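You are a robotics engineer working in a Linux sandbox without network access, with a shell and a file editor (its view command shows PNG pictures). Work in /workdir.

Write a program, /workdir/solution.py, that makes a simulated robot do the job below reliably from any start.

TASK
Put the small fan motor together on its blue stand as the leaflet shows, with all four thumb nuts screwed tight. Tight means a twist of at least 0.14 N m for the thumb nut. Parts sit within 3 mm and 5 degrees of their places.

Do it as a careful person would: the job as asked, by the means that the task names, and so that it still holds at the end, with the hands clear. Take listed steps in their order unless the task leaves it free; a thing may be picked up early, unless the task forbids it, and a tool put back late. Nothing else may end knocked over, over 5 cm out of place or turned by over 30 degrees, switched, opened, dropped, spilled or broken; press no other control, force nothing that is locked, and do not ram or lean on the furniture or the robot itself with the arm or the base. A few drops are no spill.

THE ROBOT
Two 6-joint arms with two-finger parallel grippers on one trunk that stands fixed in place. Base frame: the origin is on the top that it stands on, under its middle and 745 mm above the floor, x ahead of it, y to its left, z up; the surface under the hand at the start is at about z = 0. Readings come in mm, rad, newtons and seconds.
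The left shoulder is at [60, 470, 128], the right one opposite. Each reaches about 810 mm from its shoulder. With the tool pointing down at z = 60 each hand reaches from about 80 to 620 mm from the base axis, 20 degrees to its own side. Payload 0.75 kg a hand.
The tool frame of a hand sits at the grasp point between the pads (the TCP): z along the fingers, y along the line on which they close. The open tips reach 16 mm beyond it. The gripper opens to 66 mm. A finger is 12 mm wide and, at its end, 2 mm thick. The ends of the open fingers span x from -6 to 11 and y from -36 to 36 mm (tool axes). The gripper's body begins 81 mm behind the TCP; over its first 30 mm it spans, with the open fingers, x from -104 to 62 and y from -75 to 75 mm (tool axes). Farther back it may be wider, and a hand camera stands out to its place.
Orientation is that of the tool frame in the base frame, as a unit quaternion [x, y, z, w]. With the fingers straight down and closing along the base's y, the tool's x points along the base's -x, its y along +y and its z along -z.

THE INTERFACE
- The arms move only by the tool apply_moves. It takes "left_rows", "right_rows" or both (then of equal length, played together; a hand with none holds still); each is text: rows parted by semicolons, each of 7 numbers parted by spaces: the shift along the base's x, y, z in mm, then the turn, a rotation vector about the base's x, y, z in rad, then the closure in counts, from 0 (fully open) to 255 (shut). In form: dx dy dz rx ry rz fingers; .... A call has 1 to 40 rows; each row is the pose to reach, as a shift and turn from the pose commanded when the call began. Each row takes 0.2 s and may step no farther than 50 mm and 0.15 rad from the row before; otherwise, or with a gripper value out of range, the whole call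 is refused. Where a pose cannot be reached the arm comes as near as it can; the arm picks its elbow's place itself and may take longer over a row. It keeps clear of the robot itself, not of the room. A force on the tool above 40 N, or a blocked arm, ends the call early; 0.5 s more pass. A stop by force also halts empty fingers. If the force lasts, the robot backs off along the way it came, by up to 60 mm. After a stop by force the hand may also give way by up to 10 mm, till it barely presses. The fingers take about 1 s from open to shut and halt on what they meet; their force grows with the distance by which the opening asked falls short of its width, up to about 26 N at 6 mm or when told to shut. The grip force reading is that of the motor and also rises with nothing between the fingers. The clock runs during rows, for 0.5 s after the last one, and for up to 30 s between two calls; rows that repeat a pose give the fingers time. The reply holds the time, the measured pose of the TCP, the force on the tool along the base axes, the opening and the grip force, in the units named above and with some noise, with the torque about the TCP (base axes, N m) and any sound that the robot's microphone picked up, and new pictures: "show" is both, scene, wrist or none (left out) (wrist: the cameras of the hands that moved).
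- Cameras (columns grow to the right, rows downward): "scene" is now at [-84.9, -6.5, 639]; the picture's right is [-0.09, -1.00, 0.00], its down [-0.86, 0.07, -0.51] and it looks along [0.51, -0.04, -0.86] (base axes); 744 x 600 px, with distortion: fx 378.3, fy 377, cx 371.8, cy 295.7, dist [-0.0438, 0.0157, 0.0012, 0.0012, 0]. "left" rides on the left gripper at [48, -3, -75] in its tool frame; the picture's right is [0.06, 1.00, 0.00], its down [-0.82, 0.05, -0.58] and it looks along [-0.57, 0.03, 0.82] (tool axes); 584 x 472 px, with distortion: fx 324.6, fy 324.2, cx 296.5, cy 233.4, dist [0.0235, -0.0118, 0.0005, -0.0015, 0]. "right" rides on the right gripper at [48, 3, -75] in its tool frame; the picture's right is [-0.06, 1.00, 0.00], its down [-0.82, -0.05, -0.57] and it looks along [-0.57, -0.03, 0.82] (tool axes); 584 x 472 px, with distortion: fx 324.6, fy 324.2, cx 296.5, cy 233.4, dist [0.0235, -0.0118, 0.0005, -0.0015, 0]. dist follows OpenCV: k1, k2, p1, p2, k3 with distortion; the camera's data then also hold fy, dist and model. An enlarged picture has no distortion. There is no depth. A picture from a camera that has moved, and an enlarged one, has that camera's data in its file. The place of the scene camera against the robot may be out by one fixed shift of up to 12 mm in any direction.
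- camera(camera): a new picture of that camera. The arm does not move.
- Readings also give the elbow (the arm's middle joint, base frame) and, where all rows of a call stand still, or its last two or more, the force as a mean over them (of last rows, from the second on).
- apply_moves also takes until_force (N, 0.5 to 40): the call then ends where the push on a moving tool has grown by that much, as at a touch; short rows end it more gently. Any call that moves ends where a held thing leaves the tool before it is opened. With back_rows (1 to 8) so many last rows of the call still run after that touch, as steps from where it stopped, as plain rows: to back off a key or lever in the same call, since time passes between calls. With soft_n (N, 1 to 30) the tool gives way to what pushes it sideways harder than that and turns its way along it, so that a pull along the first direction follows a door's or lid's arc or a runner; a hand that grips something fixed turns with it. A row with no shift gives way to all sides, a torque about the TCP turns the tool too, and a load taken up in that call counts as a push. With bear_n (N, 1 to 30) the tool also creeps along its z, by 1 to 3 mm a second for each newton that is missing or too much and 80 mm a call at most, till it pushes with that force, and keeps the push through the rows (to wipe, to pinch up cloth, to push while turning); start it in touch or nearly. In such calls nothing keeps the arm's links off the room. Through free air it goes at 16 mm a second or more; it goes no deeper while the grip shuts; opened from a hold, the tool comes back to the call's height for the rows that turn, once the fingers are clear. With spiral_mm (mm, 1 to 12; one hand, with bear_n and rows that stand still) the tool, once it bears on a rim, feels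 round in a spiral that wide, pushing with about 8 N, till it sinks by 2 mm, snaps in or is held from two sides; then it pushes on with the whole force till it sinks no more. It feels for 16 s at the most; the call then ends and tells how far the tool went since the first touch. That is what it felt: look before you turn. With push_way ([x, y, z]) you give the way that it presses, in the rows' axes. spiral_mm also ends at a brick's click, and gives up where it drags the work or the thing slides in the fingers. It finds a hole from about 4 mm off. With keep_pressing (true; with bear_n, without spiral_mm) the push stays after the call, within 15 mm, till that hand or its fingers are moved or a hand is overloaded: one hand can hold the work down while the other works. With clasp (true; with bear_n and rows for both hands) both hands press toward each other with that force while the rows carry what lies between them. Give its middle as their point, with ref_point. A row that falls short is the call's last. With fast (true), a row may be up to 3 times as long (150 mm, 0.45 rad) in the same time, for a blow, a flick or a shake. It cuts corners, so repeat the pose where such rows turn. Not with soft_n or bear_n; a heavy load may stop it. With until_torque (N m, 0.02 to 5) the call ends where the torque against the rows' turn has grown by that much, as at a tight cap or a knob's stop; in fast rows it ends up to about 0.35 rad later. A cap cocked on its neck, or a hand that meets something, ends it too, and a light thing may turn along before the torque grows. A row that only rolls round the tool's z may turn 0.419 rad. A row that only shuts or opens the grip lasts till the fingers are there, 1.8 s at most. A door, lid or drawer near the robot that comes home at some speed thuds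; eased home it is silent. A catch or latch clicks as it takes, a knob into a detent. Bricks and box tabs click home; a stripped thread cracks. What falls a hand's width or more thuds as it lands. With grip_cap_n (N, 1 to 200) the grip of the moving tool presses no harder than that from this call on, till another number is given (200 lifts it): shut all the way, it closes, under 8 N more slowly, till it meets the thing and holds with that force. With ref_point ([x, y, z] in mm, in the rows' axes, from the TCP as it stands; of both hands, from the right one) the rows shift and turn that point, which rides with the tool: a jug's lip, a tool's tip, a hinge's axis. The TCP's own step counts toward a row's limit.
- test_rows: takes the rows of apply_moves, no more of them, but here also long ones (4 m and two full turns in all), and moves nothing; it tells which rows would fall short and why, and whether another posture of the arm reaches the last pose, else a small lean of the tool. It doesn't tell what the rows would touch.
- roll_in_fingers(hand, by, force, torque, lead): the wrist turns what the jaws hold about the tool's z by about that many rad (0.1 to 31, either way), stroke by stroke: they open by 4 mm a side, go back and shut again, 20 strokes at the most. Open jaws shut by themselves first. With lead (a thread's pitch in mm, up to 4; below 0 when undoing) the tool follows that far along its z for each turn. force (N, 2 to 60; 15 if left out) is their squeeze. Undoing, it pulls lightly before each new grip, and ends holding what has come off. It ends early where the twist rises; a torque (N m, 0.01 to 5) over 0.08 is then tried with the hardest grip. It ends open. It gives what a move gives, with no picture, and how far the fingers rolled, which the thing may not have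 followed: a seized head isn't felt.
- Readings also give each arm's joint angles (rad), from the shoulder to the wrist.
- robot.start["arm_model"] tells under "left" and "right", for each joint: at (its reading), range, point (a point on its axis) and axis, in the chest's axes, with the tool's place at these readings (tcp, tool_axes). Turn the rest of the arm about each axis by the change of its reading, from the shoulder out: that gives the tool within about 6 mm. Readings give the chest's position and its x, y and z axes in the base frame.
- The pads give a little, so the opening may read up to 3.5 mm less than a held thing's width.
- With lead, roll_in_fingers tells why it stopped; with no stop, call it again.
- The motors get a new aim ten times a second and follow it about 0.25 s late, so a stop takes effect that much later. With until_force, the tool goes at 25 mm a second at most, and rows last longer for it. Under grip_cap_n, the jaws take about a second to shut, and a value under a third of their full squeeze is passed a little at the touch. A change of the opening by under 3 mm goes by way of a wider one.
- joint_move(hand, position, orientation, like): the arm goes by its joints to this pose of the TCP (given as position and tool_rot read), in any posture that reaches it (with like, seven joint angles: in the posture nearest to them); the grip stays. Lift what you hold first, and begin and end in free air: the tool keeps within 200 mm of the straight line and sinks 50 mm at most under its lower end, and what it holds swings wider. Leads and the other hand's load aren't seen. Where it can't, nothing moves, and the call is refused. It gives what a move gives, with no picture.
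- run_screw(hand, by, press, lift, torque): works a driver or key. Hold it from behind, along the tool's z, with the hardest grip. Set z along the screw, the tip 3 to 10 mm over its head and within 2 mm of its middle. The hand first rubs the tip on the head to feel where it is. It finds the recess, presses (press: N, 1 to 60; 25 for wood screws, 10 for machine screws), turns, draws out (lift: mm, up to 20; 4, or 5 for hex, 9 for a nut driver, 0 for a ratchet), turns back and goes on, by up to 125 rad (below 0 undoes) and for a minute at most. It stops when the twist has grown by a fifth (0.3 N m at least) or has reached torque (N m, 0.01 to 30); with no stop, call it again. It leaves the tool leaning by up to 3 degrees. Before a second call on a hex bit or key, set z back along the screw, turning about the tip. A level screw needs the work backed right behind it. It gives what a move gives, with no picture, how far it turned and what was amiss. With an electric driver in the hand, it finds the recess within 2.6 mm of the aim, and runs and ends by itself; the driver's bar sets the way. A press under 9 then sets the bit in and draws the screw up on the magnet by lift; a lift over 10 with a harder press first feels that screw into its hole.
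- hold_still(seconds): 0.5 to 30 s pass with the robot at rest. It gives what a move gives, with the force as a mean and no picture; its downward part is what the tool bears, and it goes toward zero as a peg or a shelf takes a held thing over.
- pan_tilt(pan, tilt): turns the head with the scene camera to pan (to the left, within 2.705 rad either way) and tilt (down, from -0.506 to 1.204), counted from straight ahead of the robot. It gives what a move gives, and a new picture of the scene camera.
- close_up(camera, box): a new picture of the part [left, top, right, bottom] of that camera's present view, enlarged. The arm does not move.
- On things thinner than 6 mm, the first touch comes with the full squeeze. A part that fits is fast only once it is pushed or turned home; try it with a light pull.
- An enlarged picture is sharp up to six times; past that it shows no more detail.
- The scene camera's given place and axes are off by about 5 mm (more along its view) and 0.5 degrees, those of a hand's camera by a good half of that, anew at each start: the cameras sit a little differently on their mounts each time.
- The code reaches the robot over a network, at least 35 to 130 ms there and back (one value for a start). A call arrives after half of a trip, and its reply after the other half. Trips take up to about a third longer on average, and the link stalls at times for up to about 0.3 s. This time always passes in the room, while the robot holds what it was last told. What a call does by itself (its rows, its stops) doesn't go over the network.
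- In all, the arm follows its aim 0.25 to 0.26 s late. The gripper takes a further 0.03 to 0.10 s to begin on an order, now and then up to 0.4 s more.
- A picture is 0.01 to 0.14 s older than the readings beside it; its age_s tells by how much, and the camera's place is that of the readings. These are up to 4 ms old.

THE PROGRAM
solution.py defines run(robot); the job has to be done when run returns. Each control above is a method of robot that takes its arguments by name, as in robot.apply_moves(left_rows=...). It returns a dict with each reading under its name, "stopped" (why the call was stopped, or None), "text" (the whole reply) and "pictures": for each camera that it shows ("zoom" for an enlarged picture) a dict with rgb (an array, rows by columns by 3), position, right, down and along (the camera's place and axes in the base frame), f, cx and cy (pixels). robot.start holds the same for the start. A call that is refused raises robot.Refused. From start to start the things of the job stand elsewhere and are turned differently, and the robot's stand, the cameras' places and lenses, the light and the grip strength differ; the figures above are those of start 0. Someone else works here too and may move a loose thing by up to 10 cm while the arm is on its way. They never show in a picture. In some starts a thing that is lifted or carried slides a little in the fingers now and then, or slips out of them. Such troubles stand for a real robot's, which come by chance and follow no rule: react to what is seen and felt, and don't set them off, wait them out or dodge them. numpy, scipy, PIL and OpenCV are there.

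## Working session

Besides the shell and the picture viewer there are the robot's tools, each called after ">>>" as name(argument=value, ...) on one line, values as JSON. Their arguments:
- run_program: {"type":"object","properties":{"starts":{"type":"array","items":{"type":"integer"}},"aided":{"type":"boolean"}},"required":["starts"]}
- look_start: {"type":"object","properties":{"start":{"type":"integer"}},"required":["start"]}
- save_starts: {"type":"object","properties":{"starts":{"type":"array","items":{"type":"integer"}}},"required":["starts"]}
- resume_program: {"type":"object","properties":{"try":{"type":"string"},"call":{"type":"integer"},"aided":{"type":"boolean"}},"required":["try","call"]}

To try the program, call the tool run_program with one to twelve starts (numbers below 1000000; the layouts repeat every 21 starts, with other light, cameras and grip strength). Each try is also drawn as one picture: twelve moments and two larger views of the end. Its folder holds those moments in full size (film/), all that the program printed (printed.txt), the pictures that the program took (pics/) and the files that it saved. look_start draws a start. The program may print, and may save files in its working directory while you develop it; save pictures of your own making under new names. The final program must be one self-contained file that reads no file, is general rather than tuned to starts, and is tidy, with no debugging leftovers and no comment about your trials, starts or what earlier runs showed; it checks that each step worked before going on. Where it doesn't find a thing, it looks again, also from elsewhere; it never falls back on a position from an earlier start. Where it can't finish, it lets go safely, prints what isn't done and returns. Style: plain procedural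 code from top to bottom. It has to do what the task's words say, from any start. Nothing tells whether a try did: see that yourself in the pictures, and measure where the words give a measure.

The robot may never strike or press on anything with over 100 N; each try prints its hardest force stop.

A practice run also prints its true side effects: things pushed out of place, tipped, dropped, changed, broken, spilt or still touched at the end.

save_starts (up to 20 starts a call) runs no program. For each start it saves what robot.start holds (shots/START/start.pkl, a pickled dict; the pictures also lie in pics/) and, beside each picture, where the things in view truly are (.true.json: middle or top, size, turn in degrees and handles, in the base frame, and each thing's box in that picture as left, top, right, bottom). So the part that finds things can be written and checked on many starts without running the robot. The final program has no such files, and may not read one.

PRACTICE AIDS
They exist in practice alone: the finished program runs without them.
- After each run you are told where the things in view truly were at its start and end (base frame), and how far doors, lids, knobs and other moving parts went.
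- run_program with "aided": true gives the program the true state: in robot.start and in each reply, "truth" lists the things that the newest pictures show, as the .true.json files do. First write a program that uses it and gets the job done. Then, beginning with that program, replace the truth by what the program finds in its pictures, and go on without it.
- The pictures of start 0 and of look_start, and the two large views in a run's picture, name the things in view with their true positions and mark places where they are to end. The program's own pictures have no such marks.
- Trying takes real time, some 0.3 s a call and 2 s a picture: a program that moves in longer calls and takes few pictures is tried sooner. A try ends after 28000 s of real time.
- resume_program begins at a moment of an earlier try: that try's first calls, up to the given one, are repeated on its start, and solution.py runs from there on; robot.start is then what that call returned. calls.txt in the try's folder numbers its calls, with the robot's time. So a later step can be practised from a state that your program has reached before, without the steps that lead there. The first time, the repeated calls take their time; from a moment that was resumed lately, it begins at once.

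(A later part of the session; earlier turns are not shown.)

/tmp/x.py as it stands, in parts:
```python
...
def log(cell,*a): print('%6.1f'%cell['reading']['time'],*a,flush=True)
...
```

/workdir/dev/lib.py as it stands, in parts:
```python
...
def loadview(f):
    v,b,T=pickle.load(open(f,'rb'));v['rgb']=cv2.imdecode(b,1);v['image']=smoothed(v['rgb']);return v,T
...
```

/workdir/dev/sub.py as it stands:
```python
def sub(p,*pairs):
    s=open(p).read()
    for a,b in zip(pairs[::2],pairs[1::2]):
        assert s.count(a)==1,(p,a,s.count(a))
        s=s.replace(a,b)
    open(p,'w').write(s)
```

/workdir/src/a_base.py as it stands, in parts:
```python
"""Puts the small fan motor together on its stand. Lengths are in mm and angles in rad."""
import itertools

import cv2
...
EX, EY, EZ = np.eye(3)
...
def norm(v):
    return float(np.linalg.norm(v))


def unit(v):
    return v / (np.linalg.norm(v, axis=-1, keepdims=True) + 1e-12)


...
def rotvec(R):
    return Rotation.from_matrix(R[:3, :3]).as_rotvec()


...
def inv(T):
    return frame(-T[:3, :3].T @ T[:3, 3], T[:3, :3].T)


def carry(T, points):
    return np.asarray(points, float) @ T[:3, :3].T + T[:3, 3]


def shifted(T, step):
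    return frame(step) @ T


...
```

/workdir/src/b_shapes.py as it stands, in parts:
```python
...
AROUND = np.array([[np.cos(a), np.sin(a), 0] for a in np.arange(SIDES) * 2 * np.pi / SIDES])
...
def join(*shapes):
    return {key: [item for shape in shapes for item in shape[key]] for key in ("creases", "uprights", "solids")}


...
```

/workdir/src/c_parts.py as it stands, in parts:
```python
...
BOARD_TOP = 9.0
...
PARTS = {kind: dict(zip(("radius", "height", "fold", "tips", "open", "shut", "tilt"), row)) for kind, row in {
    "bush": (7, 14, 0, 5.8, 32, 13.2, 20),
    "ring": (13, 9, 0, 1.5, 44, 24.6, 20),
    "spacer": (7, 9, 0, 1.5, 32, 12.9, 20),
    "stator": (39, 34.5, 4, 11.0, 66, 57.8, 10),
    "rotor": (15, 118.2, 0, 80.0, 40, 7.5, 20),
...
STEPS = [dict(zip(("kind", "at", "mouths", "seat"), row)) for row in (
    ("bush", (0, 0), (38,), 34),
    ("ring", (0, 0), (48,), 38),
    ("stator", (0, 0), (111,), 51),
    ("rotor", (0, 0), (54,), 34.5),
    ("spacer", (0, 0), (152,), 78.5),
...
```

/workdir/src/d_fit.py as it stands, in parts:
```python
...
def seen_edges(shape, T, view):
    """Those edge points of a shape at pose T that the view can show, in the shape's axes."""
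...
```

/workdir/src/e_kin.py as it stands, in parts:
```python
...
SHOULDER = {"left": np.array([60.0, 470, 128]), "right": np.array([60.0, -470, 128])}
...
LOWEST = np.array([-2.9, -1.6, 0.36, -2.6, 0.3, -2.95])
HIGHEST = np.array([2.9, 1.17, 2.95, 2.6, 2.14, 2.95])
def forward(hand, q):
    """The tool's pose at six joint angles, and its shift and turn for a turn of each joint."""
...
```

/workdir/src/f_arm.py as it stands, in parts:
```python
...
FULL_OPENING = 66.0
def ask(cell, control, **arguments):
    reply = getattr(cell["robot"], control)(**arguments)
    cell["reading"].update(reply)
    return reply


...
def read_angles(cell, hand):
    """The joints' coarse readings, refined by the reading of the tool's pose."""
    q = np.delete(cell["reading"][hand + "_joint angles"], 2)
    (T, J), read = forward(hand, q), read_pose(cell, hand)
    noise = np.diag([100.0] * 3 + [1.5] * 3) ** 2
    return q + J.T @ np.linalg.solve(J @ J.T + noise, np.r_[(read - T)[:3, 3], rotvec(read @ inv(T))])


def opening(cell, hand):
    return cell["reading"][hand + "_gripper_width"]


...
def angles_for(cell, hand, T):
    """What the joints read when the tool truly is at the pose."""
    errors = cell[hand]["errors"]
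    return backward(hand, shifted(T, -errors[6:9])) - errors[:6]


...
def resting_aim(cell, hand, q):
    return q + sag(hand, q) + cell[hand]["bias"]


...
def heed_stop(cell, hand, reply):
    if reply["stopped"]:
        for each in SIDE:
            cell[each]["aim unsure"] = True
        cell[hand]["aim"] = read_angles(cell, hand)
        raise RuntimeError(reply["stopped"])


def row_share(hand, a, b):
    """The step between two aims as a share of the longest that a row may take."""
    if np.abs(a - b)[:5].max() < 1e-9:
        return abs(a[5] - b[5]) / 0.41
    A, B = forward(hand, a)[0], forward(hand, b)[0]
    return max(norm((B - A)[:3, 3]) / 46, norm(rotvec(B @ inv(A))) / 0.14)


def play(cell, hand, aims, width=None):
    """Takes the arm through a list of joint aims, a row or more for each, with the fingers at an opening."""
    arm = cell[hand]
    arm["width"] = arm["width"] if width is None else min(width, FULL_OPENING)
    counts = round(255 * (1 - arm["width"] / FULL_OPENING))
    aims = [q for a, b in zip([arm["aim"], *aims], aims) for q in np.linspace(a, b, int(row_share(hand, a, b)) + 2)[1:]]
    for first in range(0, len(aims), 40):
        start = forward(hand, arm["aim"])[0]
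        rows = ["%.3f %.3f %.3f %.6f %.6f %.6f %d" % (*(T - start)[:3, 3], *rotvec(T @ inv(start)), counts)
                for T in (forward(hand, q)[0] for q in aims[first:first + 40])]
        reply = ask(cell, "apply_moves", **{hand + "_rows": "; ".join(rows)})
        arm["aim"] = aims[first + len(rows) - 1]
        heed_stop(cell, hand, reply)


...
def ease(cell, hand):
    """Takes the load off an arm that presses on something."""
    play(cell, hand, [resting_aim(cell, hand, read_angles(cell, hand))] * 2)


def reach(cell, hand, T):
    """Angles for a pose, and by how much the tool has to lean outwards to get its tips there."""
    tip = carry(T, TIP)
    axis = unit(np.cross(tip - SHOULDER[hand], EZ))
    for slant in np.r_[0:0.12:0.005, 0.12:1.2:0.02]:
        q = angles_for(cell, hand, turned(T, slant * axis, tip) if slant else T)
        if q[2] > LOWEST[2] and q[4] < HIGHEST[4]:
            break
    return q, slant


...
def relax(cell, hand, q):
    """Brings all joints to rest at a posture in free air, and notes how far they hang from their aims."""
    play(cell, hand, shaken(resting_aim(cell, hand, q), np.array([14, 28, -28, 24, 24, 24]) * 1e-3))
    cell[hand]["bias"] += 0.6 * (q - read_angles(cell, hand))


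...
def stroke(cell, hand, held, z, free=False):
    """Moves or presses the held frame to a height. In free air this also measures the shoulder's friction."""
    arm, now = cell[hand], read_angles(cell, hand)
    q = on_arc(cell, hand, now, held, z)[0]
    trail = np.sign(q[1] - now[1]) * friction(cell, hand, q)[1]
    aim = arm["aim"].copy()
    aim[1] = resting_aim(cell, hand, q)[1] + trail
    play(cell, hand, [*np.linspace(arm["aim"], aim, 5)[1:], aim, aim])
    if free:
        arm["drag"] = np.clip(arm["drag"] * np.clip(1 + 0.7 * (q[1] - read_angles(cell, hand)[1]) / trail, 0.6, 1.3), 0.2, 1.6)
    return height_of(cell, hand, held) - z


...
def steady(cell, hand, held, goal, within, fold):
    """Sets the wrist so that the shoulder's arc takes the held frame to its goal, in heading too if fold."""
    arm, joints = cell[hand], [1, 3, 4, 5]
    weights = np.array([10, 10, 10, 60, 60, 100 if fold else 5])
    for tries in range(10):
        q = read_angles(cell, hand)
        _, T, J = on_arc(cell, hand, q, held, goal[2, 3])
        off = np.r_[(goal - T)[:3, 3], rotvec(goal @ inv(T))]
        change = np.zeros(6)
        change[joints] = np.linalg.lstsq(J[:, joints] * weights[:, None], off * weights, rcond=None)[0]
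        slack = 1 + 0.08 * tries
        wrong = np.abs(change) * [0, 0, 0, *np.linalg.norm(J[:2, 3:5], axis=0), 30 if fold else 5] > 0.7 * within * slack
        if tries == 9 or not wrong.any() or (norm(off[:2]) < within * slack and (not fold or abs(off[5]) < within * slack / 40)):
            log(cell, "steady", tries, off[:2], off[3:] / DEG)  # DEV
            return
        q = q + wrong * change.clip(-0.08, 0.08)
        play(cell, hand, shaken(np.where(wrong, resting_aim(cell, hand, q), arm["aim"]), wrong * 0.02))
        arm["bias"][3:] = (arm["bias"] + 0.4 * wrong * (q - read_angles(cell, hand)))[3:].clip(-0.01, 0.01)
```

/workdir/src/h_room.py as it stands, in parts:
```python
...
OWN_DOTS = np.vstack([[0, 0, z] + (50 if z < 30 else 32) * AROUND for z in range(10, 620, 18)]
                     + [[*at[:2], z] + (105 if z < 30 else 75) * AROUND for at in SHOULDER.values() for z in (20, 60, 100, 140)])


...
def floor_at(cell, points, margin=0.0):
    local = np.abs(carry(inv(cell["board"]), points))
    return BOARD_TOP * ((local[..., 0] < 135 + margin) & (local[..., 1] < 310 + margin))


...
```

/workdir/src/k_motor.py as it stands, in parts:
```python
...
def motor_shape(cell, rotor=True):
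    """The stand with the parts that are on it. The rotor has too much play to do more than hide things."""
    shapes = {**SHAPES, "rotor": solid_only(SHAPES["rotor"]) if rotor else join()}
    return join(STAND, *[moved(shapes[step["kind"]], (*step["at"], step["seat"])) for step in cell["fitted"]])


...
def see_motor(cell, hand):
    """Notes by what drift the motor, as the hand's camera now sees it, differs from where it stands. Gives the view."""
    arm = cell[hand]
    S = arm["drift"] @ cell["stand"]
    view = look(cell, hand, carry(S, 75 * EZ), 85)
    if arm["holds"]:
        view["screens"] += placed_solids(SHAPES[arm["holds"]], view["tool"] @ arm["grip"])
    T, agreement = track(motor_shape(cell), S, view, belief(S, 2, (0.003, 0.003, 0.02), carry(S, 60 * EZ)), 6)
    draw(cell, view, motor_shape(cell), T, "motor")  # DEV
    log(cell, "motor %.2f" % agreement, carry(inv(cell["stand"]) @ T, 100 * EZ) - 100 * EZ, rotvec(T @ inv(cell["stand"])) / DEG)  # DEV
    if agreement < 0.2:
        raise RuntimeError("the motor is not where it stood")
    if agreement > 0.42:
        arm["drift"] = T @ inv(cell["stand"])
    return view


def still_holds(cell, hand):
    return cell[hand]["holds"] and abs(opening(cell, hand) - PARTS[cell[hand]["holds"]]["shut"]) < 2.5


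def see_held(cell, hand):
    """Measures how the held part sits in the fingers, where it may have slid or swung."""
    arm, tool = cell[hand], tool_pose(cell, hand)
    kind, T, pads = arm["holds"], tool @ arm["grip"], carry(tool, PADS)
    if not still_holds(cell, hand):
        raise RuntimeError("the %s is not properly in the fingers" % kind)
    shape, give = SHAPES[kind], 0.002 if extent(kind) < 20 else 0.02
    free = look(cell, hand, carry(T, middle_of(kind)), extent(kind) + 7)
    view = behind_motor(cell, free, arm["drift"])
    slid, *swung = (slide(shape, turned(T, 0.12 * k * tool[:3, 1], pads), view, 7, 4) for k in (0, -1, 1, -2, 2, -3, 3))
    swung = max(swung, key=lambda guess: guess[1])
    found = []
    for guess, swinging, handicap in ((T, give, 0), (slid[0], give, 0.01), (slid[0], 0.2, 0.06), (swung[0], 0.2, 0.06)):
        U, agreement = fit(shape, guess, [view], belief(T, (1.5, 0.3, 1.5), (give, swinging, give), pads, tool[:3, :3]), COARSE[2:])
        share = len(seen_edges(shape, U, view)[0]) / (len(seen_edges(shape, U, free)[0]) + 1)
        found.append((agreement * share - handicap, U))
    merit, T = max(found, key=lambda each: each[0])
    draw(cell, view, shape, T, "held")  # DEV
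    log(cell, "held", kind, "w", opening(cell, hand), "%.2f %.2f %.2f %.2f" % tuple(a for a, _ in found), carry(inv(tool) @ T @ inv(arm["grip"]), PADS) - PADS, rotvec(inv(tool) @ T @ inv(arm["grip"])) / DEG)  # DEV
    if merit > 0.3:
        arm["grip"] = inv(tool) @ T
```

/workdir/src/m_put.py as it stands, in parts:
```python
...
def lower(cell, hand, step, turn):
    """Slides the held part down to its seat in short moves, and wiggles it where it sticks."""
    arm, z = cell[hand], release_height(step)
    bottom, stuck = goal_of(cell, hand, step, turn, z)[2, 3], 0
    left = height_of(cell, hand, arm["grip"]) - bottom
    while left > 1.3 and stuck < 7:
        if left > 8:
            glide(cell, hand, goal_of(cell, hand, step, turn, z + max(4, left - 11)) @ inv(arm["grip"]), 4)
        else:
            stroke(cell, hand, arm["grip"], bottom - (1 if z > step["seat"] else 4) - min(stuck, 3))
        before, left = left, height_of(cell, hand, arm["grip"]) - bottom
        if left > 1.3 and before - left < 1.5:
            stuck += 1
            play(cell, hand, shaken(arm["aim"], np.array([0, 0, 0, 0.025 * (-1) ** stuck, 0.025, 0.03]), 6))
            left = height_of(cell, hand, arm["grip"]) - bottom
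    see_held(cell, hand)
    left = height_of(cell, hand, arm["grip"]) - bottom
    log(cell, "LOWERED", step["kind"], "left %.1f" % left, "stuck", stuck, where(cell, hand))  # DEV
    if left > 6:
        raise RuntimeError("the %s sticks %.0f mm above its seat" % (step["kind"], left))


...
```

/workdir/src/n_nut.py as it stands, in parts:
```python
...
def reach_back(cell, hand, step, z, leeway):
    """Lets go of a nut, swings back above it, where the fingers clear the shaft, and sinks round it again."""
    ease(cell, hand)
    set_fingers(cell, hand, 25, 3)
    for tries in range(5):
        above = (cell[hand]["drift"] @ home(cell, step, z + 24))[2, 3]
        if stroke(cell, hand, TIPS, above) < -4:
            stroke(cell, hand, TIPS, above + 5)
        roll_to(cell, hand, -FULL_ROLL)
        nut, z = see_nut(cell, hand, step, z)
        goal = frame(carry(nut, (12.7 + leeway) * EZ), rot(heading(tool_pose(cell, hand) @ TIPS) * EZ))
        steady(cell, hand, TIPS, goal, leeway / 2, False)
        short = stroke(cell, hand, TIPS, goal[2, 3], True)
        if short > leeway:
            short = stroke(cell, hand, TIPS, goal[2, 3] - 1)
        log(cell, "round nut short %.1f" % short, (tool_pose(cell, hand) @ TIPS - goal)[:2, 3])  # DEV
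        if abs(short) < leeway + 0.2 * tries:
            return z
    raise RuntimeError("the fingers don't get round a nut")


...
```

```bash
cd /workdir; ls dev runs; cat lg; cat dev/rep.py
```

```text
dev:
cal.pkl
col.pkl
dims.py
fing.py
fp_test.py
k0.py
lay.py
lib.py
m0.py
m1.py
nutlog.py
plan_test.py
rec_test.py
rep.py
sub.py
sur_test.py
t1.py
t2.py
t3.py
t4.py
t5.py
t6.py
x0.py
x1.py
x2.py
z.py

runs:
003_start0
004_start0
005_start0
006_start0
007_start0
007_start1
007_start2
008_start1
009_start18
009_start9
010_start0
011_start0
012_start0
013_start0
014_start0
015_start0
016_start0
016_start21
016_start42
017_start0
017_start21
017_start42
018_start0
020_start1
021_start15
021_start16
021_start18
021_start19
021_start7
021_start8
021_start9
022_start0
023_start0
023_start11
023_start3
024_start0
024_start11
024_start3
025_start0
025_start1
025_start2
025_start3
025_start4
025_start5
025_start6
025_start7
026_start0
027_start0
028_start0
029_start5
#!/bin/bash
# lg run start from to [exclude-regex]
awk -v a=$3 -v b=$4 '$1+0>=a && $1+0<=b' runs/$1_start$2/printed.txt | grep -v -E "^ *[0-9.]+ +(${5:-zzz})" | sed -E 's/ +/ /g; s/\[ /[/g; s/bias \[[^]]*\] //' | cut -c1-${W:-130}
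import sys,glob,re
for run in sorted(glob.glob('runs/%s_*'%sys.argv[1]),key=lambda r:int(r.split('start')[1])):
    L=[l.split() for l in open(run+'/printed.txt') if l.strip()]
    ent=[];tight=[];tr=[];chk=[];low=[];rel=0
    for w in L:
        if len(w)<3: continue
        if w[1]=='ENTER':
            if w[5]=='0': ent.append([w[2][:3]+w[3],0])
            else: ent[-1][1]=int(w[5])
        if w[1]=='TIGHT': tight.append(w[4][1:])
        if w[1]=='TROUBLE': tr.append('  %s %s [%s]'%(w[0],' '.join(w[2:-1])[:75],'>'.join(w[-1].split('>')[:4]).replace('do_step>','')))
        if w[1]=='SOUND': tr.append('  '+' '.join(w))
        if w[1]=='CHECK' and 'EMPTY' not in w[0] and float(w[3])<.5: chk.append(w[0]+w[2]+w[3][1:])
        if w[1]=='LOWERED' and int(w[6])>1: low.append(w[2]+w[6]+'/'+w[4])
        if w[1]=='relay': rel+=1
    end=[w for w in L if w[0] in('Not','The')]
    print(run[5:],' '.join(end[-1])[:22] if end else 'CRASH','| tight',*tight,'| retries',*['%s:%d'%tuple(e) for e in ent if e[1]],'| stuck',*low,'| weak',*chk,'| relays',rel)
    for t in tr[:9]: print(t)
```

```bash
cd /workdir && cat dev/plan_test.py dev/lib.py dev/x1.py dev/sub.py
```

```text
exec(open('/workdir/dev/lib.py').read());sys.path.insert(0,'/workdir/dev');from lay import *
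exec(open('/workdir/dev/z.py').read())
OUT=[]
def log(cell,*a): OUT.append(' '.join(str(x) for x in a))
def read_angles(cell,hand): return cell[hand]['q']
def opening(cell,hand): return cell[hand]['width']
ROWS=[0]
def follow(cell,hand,path,width=None):
    cell[hand]['q']=path[-1];ROWS[0]+=len(path)
    P=np.array(path)
    if P[:,4].min()<.2 or P[:,1].min()<-1.7 or P[:,2].max()>3: OUT.append('!!LIMIT %s %s'%(P.min(0),P.max(0)))
    if width: cell[hand]['width']=width
for s in map(int,sys.argv[1:]):
    t0=time.time();T=things(s);cell={'fitted':[],'failed grips':[]};ROWS[0]=0
    truth_world(cell,T,True)
    for h in SIDE: cell[h]={'errors':np.zeros(15),'seat':frame([48,0,-75]),'parked':True,'aim unsure':False,'holds':None,'bias':np.zeros(6),'width':66,'q':backward(h,parking_pose(h))}
    todo=list(STEPS)[:int(os.environ.get('N',13))];line=[]
    try:
      while todo:
        steps=todo if todo[0]['kind']=='nut' else todo[:1];kind=steps[0]['kind']
        plan=plan_pick(cell,[t for t in cell['loose'] if t['kind']==kind],place_options(cell,steps))
        if plan['cost']==np.inf: line.append(kind+' NO PLAN');break
        h,th=plan['hand'],plan['thing'];watch(cell,h,carry(th['pose'],PARTS[kind]['height']/2*EZ))
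        G=th['pose']@plan['grasp'];travel(cell,h,shifted(G,35*EZ),PARTS[kind]['open'])
        cell['loose']=[t for t in cell['loose'] if t is not th];cell[h].update(holds=kind,grip=inv(plan['grasp']),width=PARTS[kind]['shut'])
        line.append('%s:%s%s'%(kind[:4],h[0],'(%d,w%d,%.0f)'%(plan['tilt'],plan['width'],plan['cost'])))
        if plan['direct']:
            step,turn=plan_place(cell,h,steps);Y=(home(cell,step,0,turn)@plan['grasp'])[:,1];line[-1]+='>%d'%(round(np.arctan2(-Y[0],Y[1])/DEG))
            travel(cell,h,home(cell,step,(152 if len(cell['fitted'])>3 else 118)+22,turn)@plan['grasp'])
            cell['fitted'].append(step);todo=[x for x in todo if x is not step];cell[h]['holds']=None;watch(cell,h,carry(cell['stand'],80*EZ))
        else:
            P=plan_relay(cell,h,steps);line[-1]+=' RELAY'+OUT[-1].split('cost')[1];travel(cell,h,shifted(P@plan['grasp'],25*EZ));cell['loose'].append({'kind':kind,'pose':P,'misses':[]});cell[h]['holds']=None
            if len(line)>22: break
    except RuntimeError as e: line.append(str(e))
    print(s,'%.1fs'%(time.time()-t0),'rows',ROWS[0],' | '.join(line),[o for o in OUT if o.startswith('!!') or (o.startswith('travel') and float(o.split('room')[1].split()[0])<15)]);OUT.clear()
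import sys,pickle,json,glob,os,time
for f in sorted(glob.glob('/workdir/src/[a-y]_*.py')): exec(compile(open(f).read(),f,'exec'))
np.set_printoptions(precision=2,suppress=True,linewidth=200)
def loadpic(f):
    p=json.load(open(f[:-4]+'.json')); p={k:(np.array(v) if isinstance(v,list) else v) for k,v in p.items()}; p['rgb']=cv2.imread(f)[:,:,::-1]; return p
def rpose(r,h): return frame(r[h+'_position'],Rotation.from_quat(r[h+'_tool_rot']).as_matrix())
def overlay(v,shape,T,k=2,im=None,col=(0,255,0)):
    if im is None: im=cv2.resize(v['rgb'][:,:,::-1],None,fx=k,fy=k,interpolation=cv2.INTER_CUBIC)
    P,t,w=seen_edges(shape,T,v)
    for (u,vv),ww in zip(project(v,carry(T,P)),w): cv2.circle(im,(int(round((u+.5)*k-.5)),int(round((vv+.5)*k-.5))),1 if k>1.5 else 0,col if ww>.6 else (255,255,0),-1)
    return im
def loadview(f):
    v,b,T=pickle.load(open(f,'rb'));v['rgb']=cv2.imdecode(b,1);v['image']=smoothed(v['rgb']);return v,T
def log(*a):pass
def draw(*a):pass
def run(robot):
    cell=new_cell(robot);hand='left';arm=cell[hand]
    jump(cell,hand,np.array([0.3,-0.4,2.2,0,1.1,0]))
    def test(q):
        start=forward(hand,arm['aim'])[0]
        rows=["%.3f %.3f %.3f %.6f %.6f %.6f 130" % (*(T - start)[:3, 3], *rotvec(T @ inv(start))) for T in (forward(hand,x)[0] for x in np.linspace(arm['aim'],q,5)[1:])]
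        return robot.test_rows(left_rows='; '.join(rows))
    out=[]
    T=frame((208,365,0))@plain_grasp('spacer',20,285*DEG);r=test(backward(hand,T));print(r.keys(),r['text'])
    T=frame((300,365,0))@plain_grasp('spacer',20,285*DEG);r=test(backward(hand,T));print(r['text'])
    rng=np.random.default_rng(0)
    while len(out)<260:
        d=rng.uniform(90,240);b=rng.uniform(-1.3,0);tilt=rng.choice([-40,-20,0,10,20,35]);turn=rng.uniform(0,6.28)
        T=frame((60+d*np.cos(b),470+d*np.sin(b),rng.choice([0,10])))@plain_grasp('spacer',tilt,turn);q=backward(hand,T)
        if (q<LOWEST).any() or (q>HIGHEST).any(): continue
        out.append((d,tilt,q,T,test(q)['text']))
    pickle.dump(out,open('out.pkl','wb'))
    print(' '*3000)
def sub(p,*pairs):
    s=open(p).read()
    for a,b in zip(pairs[::2],pairs[1::2]):
        assert s.count(a)==1,(p,a,s.count(a))
        s=s.replace(a,b)
    open(p,'w').write(s)
```

```bash
cd /workdir && for r in runs/023* runs/024* runs/025*; do awk -v r=$r '/ shut /{t=$1} / PLAN /{k=$3} /TROUBLE/ && (/left the/ || /not properly/){print r, k, "lift", t, "drop", $1, $NF}' $r/printed.txt; done | cut -c1-170; head -c 1500 runs/029_start5/printed.txt; python3 - <<'E'
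import pickle,numpy as np
np.set_printoptions(precision=2,suppress=True,linewidth=200)
o=pickle.load(open('/workdir/runs/029_start5/out.pkl','rb'))
for lo in range(90,240,15):
    s=[x for x in o if lo<=x[0]<lo+15]
    print(lo,len(s),sum('every row' in x[4] for x in s))
for x in sorted(o,key=lambda x:x[0]):
    if x[0]<150 and 'every row' in x[4]: print(round(x[0]),x[1],x[2])
E
```

```text
runs/024_start3 nut lift 1115.1 drop 1119.7 do_step>put_on>travel>follow>play>heed_stop
runs/025_start5 bush lift 81.4 drop 92.1 do_step>put_on>enter>poise>relax>play>heed_stop
runs/025_start6 bush lift 78.8 drop 103.3 do_step>put_on>enter>see_held
runs/025_start6 bush lift 78.8 drop 104.4 free_hands>let_go>ease>play>heed_stop
runs/025_start7 nut lift 711.7 drop 716.8 do_step>put_on>travel>follow>play>heed_stop
runs/025_start7 nut lift 1270.0 drop 1271.6 do_step>pick>see_held
runs/025_start7 nut lift 1270.0 drop 1272.3 free_hands>let_go>ease>play>heed_stop
runs/025_start7 nut lift 1303.2 drop 1308.2 do_step>put_on>travel>follow>play>heed_stop
dict_keys(['stopped', 'text', 'left hand would fall short', 'truth', 'pictures']) left hand would fall short: row 4 (row 4: the arm would meet the robot's body; short by 9.0 mm and 0.035 rad; no clear posture reaches the last pose from here; it does with the tool turned by [0.14, 0.209, -0.07] rad about the base axes)
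every row is in reach
                                                                                                                                                                                                                                                                                                                                                                                                                                                                                                                                                                                                                                                                                                                                                                                                                                                                                                                                                                                                                                                                                                                                                                                                      90 22 0
105 19 0
120 16 3
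135 28 4
150 25 7
165 26 13
180 34 24
195 28 23
210 40 38
225 22 21
124 -40 [ 1.35  0.12  2.43 -0.05  1.28 -0.05]
133 -40 [ 0.4   0.14  2.41 -0.1   1.29 -0.09]
134 -20 [ 0.33 -0.18  2.61  0.16  1.03  0.31]
137 -20 [ 1.1  -0.17  2.56 -0.03  1.1  -0.06]
142 -40 [ 0.96  0.08  2.44 -0.26  1.29 -0.24]
144 10 [ 0.62 -0.34  2.66 -0.06  0.99  2.89]
147 -20 [ 0.54 -0.13  2.57  0.15  1.04  0.29]
```

```bash
cd /workdir && ls runs/025_start5 | head; grep -o -h -i -E ".{60}short.{120}" runs/025_start5/calls.txt runs/029_start5/calls.txt runs/00*/printed.txt 2>/dev/null | head -3; tail -2 runs/025_start5/calls.txt | cut -c1-300; grep SURVEY runs/025_start0/printed.txt | tail -1 | cut -c1-60; cat > /tmp/a.py <<'E'
exec(open('/workdir/dev/lib.py').read())
import re
for run in sorted(glob.glob('/workdir/runs/025_*')):
    n=0
    for l in open(run+'/printed.txt'):
        w=l.split()
        if len(w)>3 and w[1]=='SURVEY': n=int(w[3])
        if len(w)>3 and w[1]=='motor' and float(w[2])<.4:
            v,T=loadview(run+'/d/%06.1f_motor.pkl'%float(w[0]))
            print(run[-6:],w[0],STEPS[n]['kind'],w[2],len(seen_edges(motor_shape({'fitted':STEPS[:n]}),T,v)[0]),end=' | ')
E
python3 /tmp/a.py
```

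```text
calls.txt
d
film
film.png
pics
printed.txt
solution.py
772 1178.1 s close_up
773 1178.3 s close_up
2346.4 SURVEY fitted 13 cpu 222 hol(429,-116)54 lacking []Traceback (most recent call last):
  File "/tmp/a.py", line 8, in <module>
    if len(w)>3 and w[1]=='motor' and float(w[2])<.4:
                                      ~~~~~^^^^^^
ValueError: could not convert string to float: 'is'
```

```bash
cd /workdir && sed -i "s/and float(w\[2\])<.4/and w[2]!='is' and float(w[2])<.4/" /tmp/a.py && python3 /tmp/a.py | cut -c1-1500; grep -r -h -o -i -E ".{0,60}(fell|fall) short.{0,160}" runs/*/printed.txt | head -5
```

```text
start1 760.2 cover 0.04 14 | start1 821.5 cover 0.35 60 | start3 642.2 cover 0.21 9 | start3 648.9 cover 0.32 18 | start3 659.9 cover 0.35 26 | start4 726.1 cover 0.00 0 | start7 656.6 cover 0.38 143 | 
dict_keys(['stopped', 'text', 'left hand would fall short', 'truth', 'pictures']) left hand would fall short: row 4 (row 4: the arm would meet the robot's body; short by 9.0 mm and 0.035 rad; no clear posture reaches 
```

```bash
cd /workdir && cp -r src /tmp/src_before_ctx5 && cat > /tmp/e1.py <<'E'
exec(open('dev/sub.py').read())
sub('src/a_base.py','import itertools\n','import contextlib\nimport itertools\n')
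sub('src/f_arm.py',
'''def play(cell, hand, aims, width=None):
    """Takes the arm through a list of joint aims, a row or more for each, with the fingers at an opening."""
    arm = cell[hand]
    arm["width"] = arm["width"] if width is None else min(width, FULL_OPENING)
    counts = round(255 * (1 - arm["width"] / FULL_OPENING))
    aims = [q for a, b in zip([arm["aim"], *aims], aims) for q in np.linspace(a, b, int(row_share(hand, a, b)) + 2)[1:]]
    for first in range(0, len(aims), 40):
        start = forward(hand, arm["aim"])[0]
        rows = ["%.3f %.3f %.3f %.6f %.6f %.6f %d" % (*(T - start)[:3, 3], *rotvec(T @ inv(start)), counts)
                for T in (forward(hand, q)[0] for q in aims[first:first + 40])]
        reply = ask(cell, "apply_moves", **{hand + "_rows": "; ".join(rows)})
        arm["aim"] = aims[first + len(rows) - 1]
        heed_stop(cell, hand, reply)
''','''def rows_for(cell, hand, aims):
    start, counts = forward(hand, cell[hand]["aim"])[0], round(255 * (1 - cell[hand]["width"] / FULL_OPENING))
    return {hand + "_rows": "; ".join("%.3f %.3f %.3f %.6f %.6f %.6f %d" % (*(T - start)[:3, 3], *rotvec(T @ inv(start)), counts)
                                      for T in (forward(hand, q)[0] for q in aims))}


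def play(cell, hand, aims, width=None):
    """Takes the arm through a list of joint aims, a row or more for each, with the fingers at an opening."""
    arm = cell[hand]
    arm["width"] = arm["width"] if width is None else min(width, FULL_OPENING)
    for _ in range(2):
        aims = [q for a, b in zip([arm["aim"], *aims], aims) for q in np.linspace(a, b, int(row_share(hand, a, b)) + 2)[1:]]
    for first in range(0, len(aims), 40):
        reply = ask(cell, "apply_moves", **rows_for(cell, hand, aims[first:first + 40]))
        arm["aim"] = aims[first:first + 40][-1]
        heed_stop(cell, hand, reply)


def keeps_clear(cell, hand, T):
    """Asks the robot whether the arm stays clear of itself, with some mm to spare, at a pose near its shoulder."""
    inward = (SHOULDER[hand] - T[:3, 3]) * [1, 1, 0]
    if norm(inward) > 260:
        return True
    aims = np.linspace(cell[hand]["aim"], angles_for(cell, hand, shifted(T, 6 * unit(inward))), 5)[1:]
    return not cell["robot"].test_rows(**rows_for(cell, hand, aims)).get(hand + " hand would fall short")
''',
'''        cell[hand]["aim"] = read_angles(cell, hand)
        raise RuntimeError(reply["stopped"])
''','''        cell[hand]["aim"] = read_angles(cell, hand)
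        raise RuntimeError(reply["stopped"])
    if " short" in reply["text"]:
        log(cell, "SOUND", [l for l in reply["text"].split("\\n") if " short" in l])  # DEV
        cell[hand]["aim unsure"] = True
''',
'''    """Takes the load off an arm that presses on something."""
    play(cell, hand, [resting_aim(cell, hand, read_angles(cell, hand))] * 2)
''','''    """Takes the load off an arm that presses on something. A stop does that too."""
    with contextlib.suppress(RuntimeError):
        play(cell, hand, [resting_aim(cell, hand, read_angles(cell, hand))] * 2)
''',
'''    """Angles for a pose, and by how much the tool has to lean outwards to get its tips there."""''',
'''    """Angles for a pose, and by how much the tool has to lean outwards to get its tips there with a bent elbow."""''',
'if q[2] > LOWEST[2] and q[4] < HIGHEST[4]:','if q[2] > np.interp(slant, (0.07, 0.15), (0.7, 0.42)) and q[4] < HIGHEST[4]:',
'''    cell[hand]["bias"] += 0.6 * (q - read_angles(cell, hand))''','''    cell[hand]["bias"] = (cell[hand]["bias"] + 0.6 * (q - read_angles(cell, hand))).clip(-0.012, 0.012)''',
'1 + 0.7 * (q[1] - read_angles','1 + 0.4 * (q[1] - read_angles',
'''        change = np.zeros(6)
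''','''        if norm(off[:3]) > 20:
            raise RuntimeError("the %s arm doesn't get to its place" % hand)
        change = np.zeros(6)
''')
sub('src/h_room.py',
'''                     + [[*at[:2], z] + (105 if z < 30 else 75) * AROUND for at in SHOULDER.values() for z in (20, 60, 100, 140)])
''','''                     + [[*at[:2], z] + r * AROUND for at in SHOULDER.values()
                        for z, r in ((20, 105), (60, 75), (100, 75), (140, 75), (170, 40))])
# What a part can lie on at the motor: what has to be fitted for it, half its length and width, and its height.
LEDGES = ((None, 54.7, 69.7, 15.8), (None, 31.7, 47.8, 30.2), (None, 29, 29, 38), ("stator", 27, 27, 83),
          ("bell", 29, 29, 96), ("cover", 40, 40, 110))
''',
'''    local = np.abs(carry(inv(cell["board"]), points))
    return BOARD_TOP * ((local[..., 0] < 135 + margin) & (local[..., 1] < 310 + margin))
''','''    """The height of the table, the board or the motor's ledge at points, each taken larger by a margin."""
    x, y, _ = np.abs(carry(inv(cell["board"]), points)).T - margin
    floor, fitted = BOARD_TOP * ((x < 135) & (y < 310)), [None] + [step["kind"] for step in cell["fitted"]]
    x, y, _ = np.abs(carry(inv(cell["stand"]), points)).T - margin
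    for kind, length, width, height in LEDGES:
        floor[(kind in fitted) & (x < length) & (y < width) & (points[:, 2] > height - 16)] = BOARD_TOP + height
    return floor
''')
sub('src/k_motor.py',
'''    if agreement < 0.2:
''','''    if agreement < 0.2 and len(seen_edges(motor_shape(cell), S, view)[0]) > 100:
''',
'''def still_holds(cell, hand):
    return cell[hand]["holds"] and abs(opening(cell, hand) - PARTS[cell[hand]["holds"]]["shut"]) < 2.5


def see_held(cell, hand):
''','''def still_holds(cell, hand):
    return cell[hand]["holds"] and opening(cell, hand) > 4


def holds_squarely(cell, hand):
    return abs(opening(cell, hand) - PARTS[cell[hand]["holds"]]["shut"]) < 2.5


def see_held(cell, hand, anyhow=False):
''',
'''    if not still_holds(cell, hand):
        raise''','''    if not holds_squarely(cell, hand):
        if anyhow and still_holds(cell, hand):
            return
        raise''')
sub('src/m_put.py','while left > 1.3 and stuck < 7:','while left > (1.3 if stuck < 2 else 2.3) and stuck < 7:')
sub('src/n_nut.py','(12.7 + leeway) * EZ','(13.2 + leeway) * EZ')
E
python3 /tmp/e1.py; grep -n "floor_at" src/*.py | cut -c1-170
```

```text
src/h_room.py:33:def floor_at(cell, points, margin=0.0):
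src/h_room.py:69:    gaps.append((corners[:, 2] - floor_at(cell, corners, 8)).min() - 2)
src/i_plan.py:56:    rise = max(0.0, (floor_at(cell, tips, 1.5) + 0.7 - tips[:, 2]).max())
src/i_plan.py:120:    spots = spots[floor_at(cell, spots, radius + 20) == floor_at(cell, spots, -radius - 12)]
src/i_plan.py:121:    spots[:, 2] = floor_at(cell, spots)
src/j_know.py:31:        T = shifted(T, (point - eye) * (floor_at(cell, P, -2) - P[:, 2]).max() / (point - eye)[2])
src/l_pick.py:19:    thing["pose"] = T if thing.get("on motor") else shifted(T, (floor_at(cell, P, -2) - P[:, 2]).max() * EZ)
```

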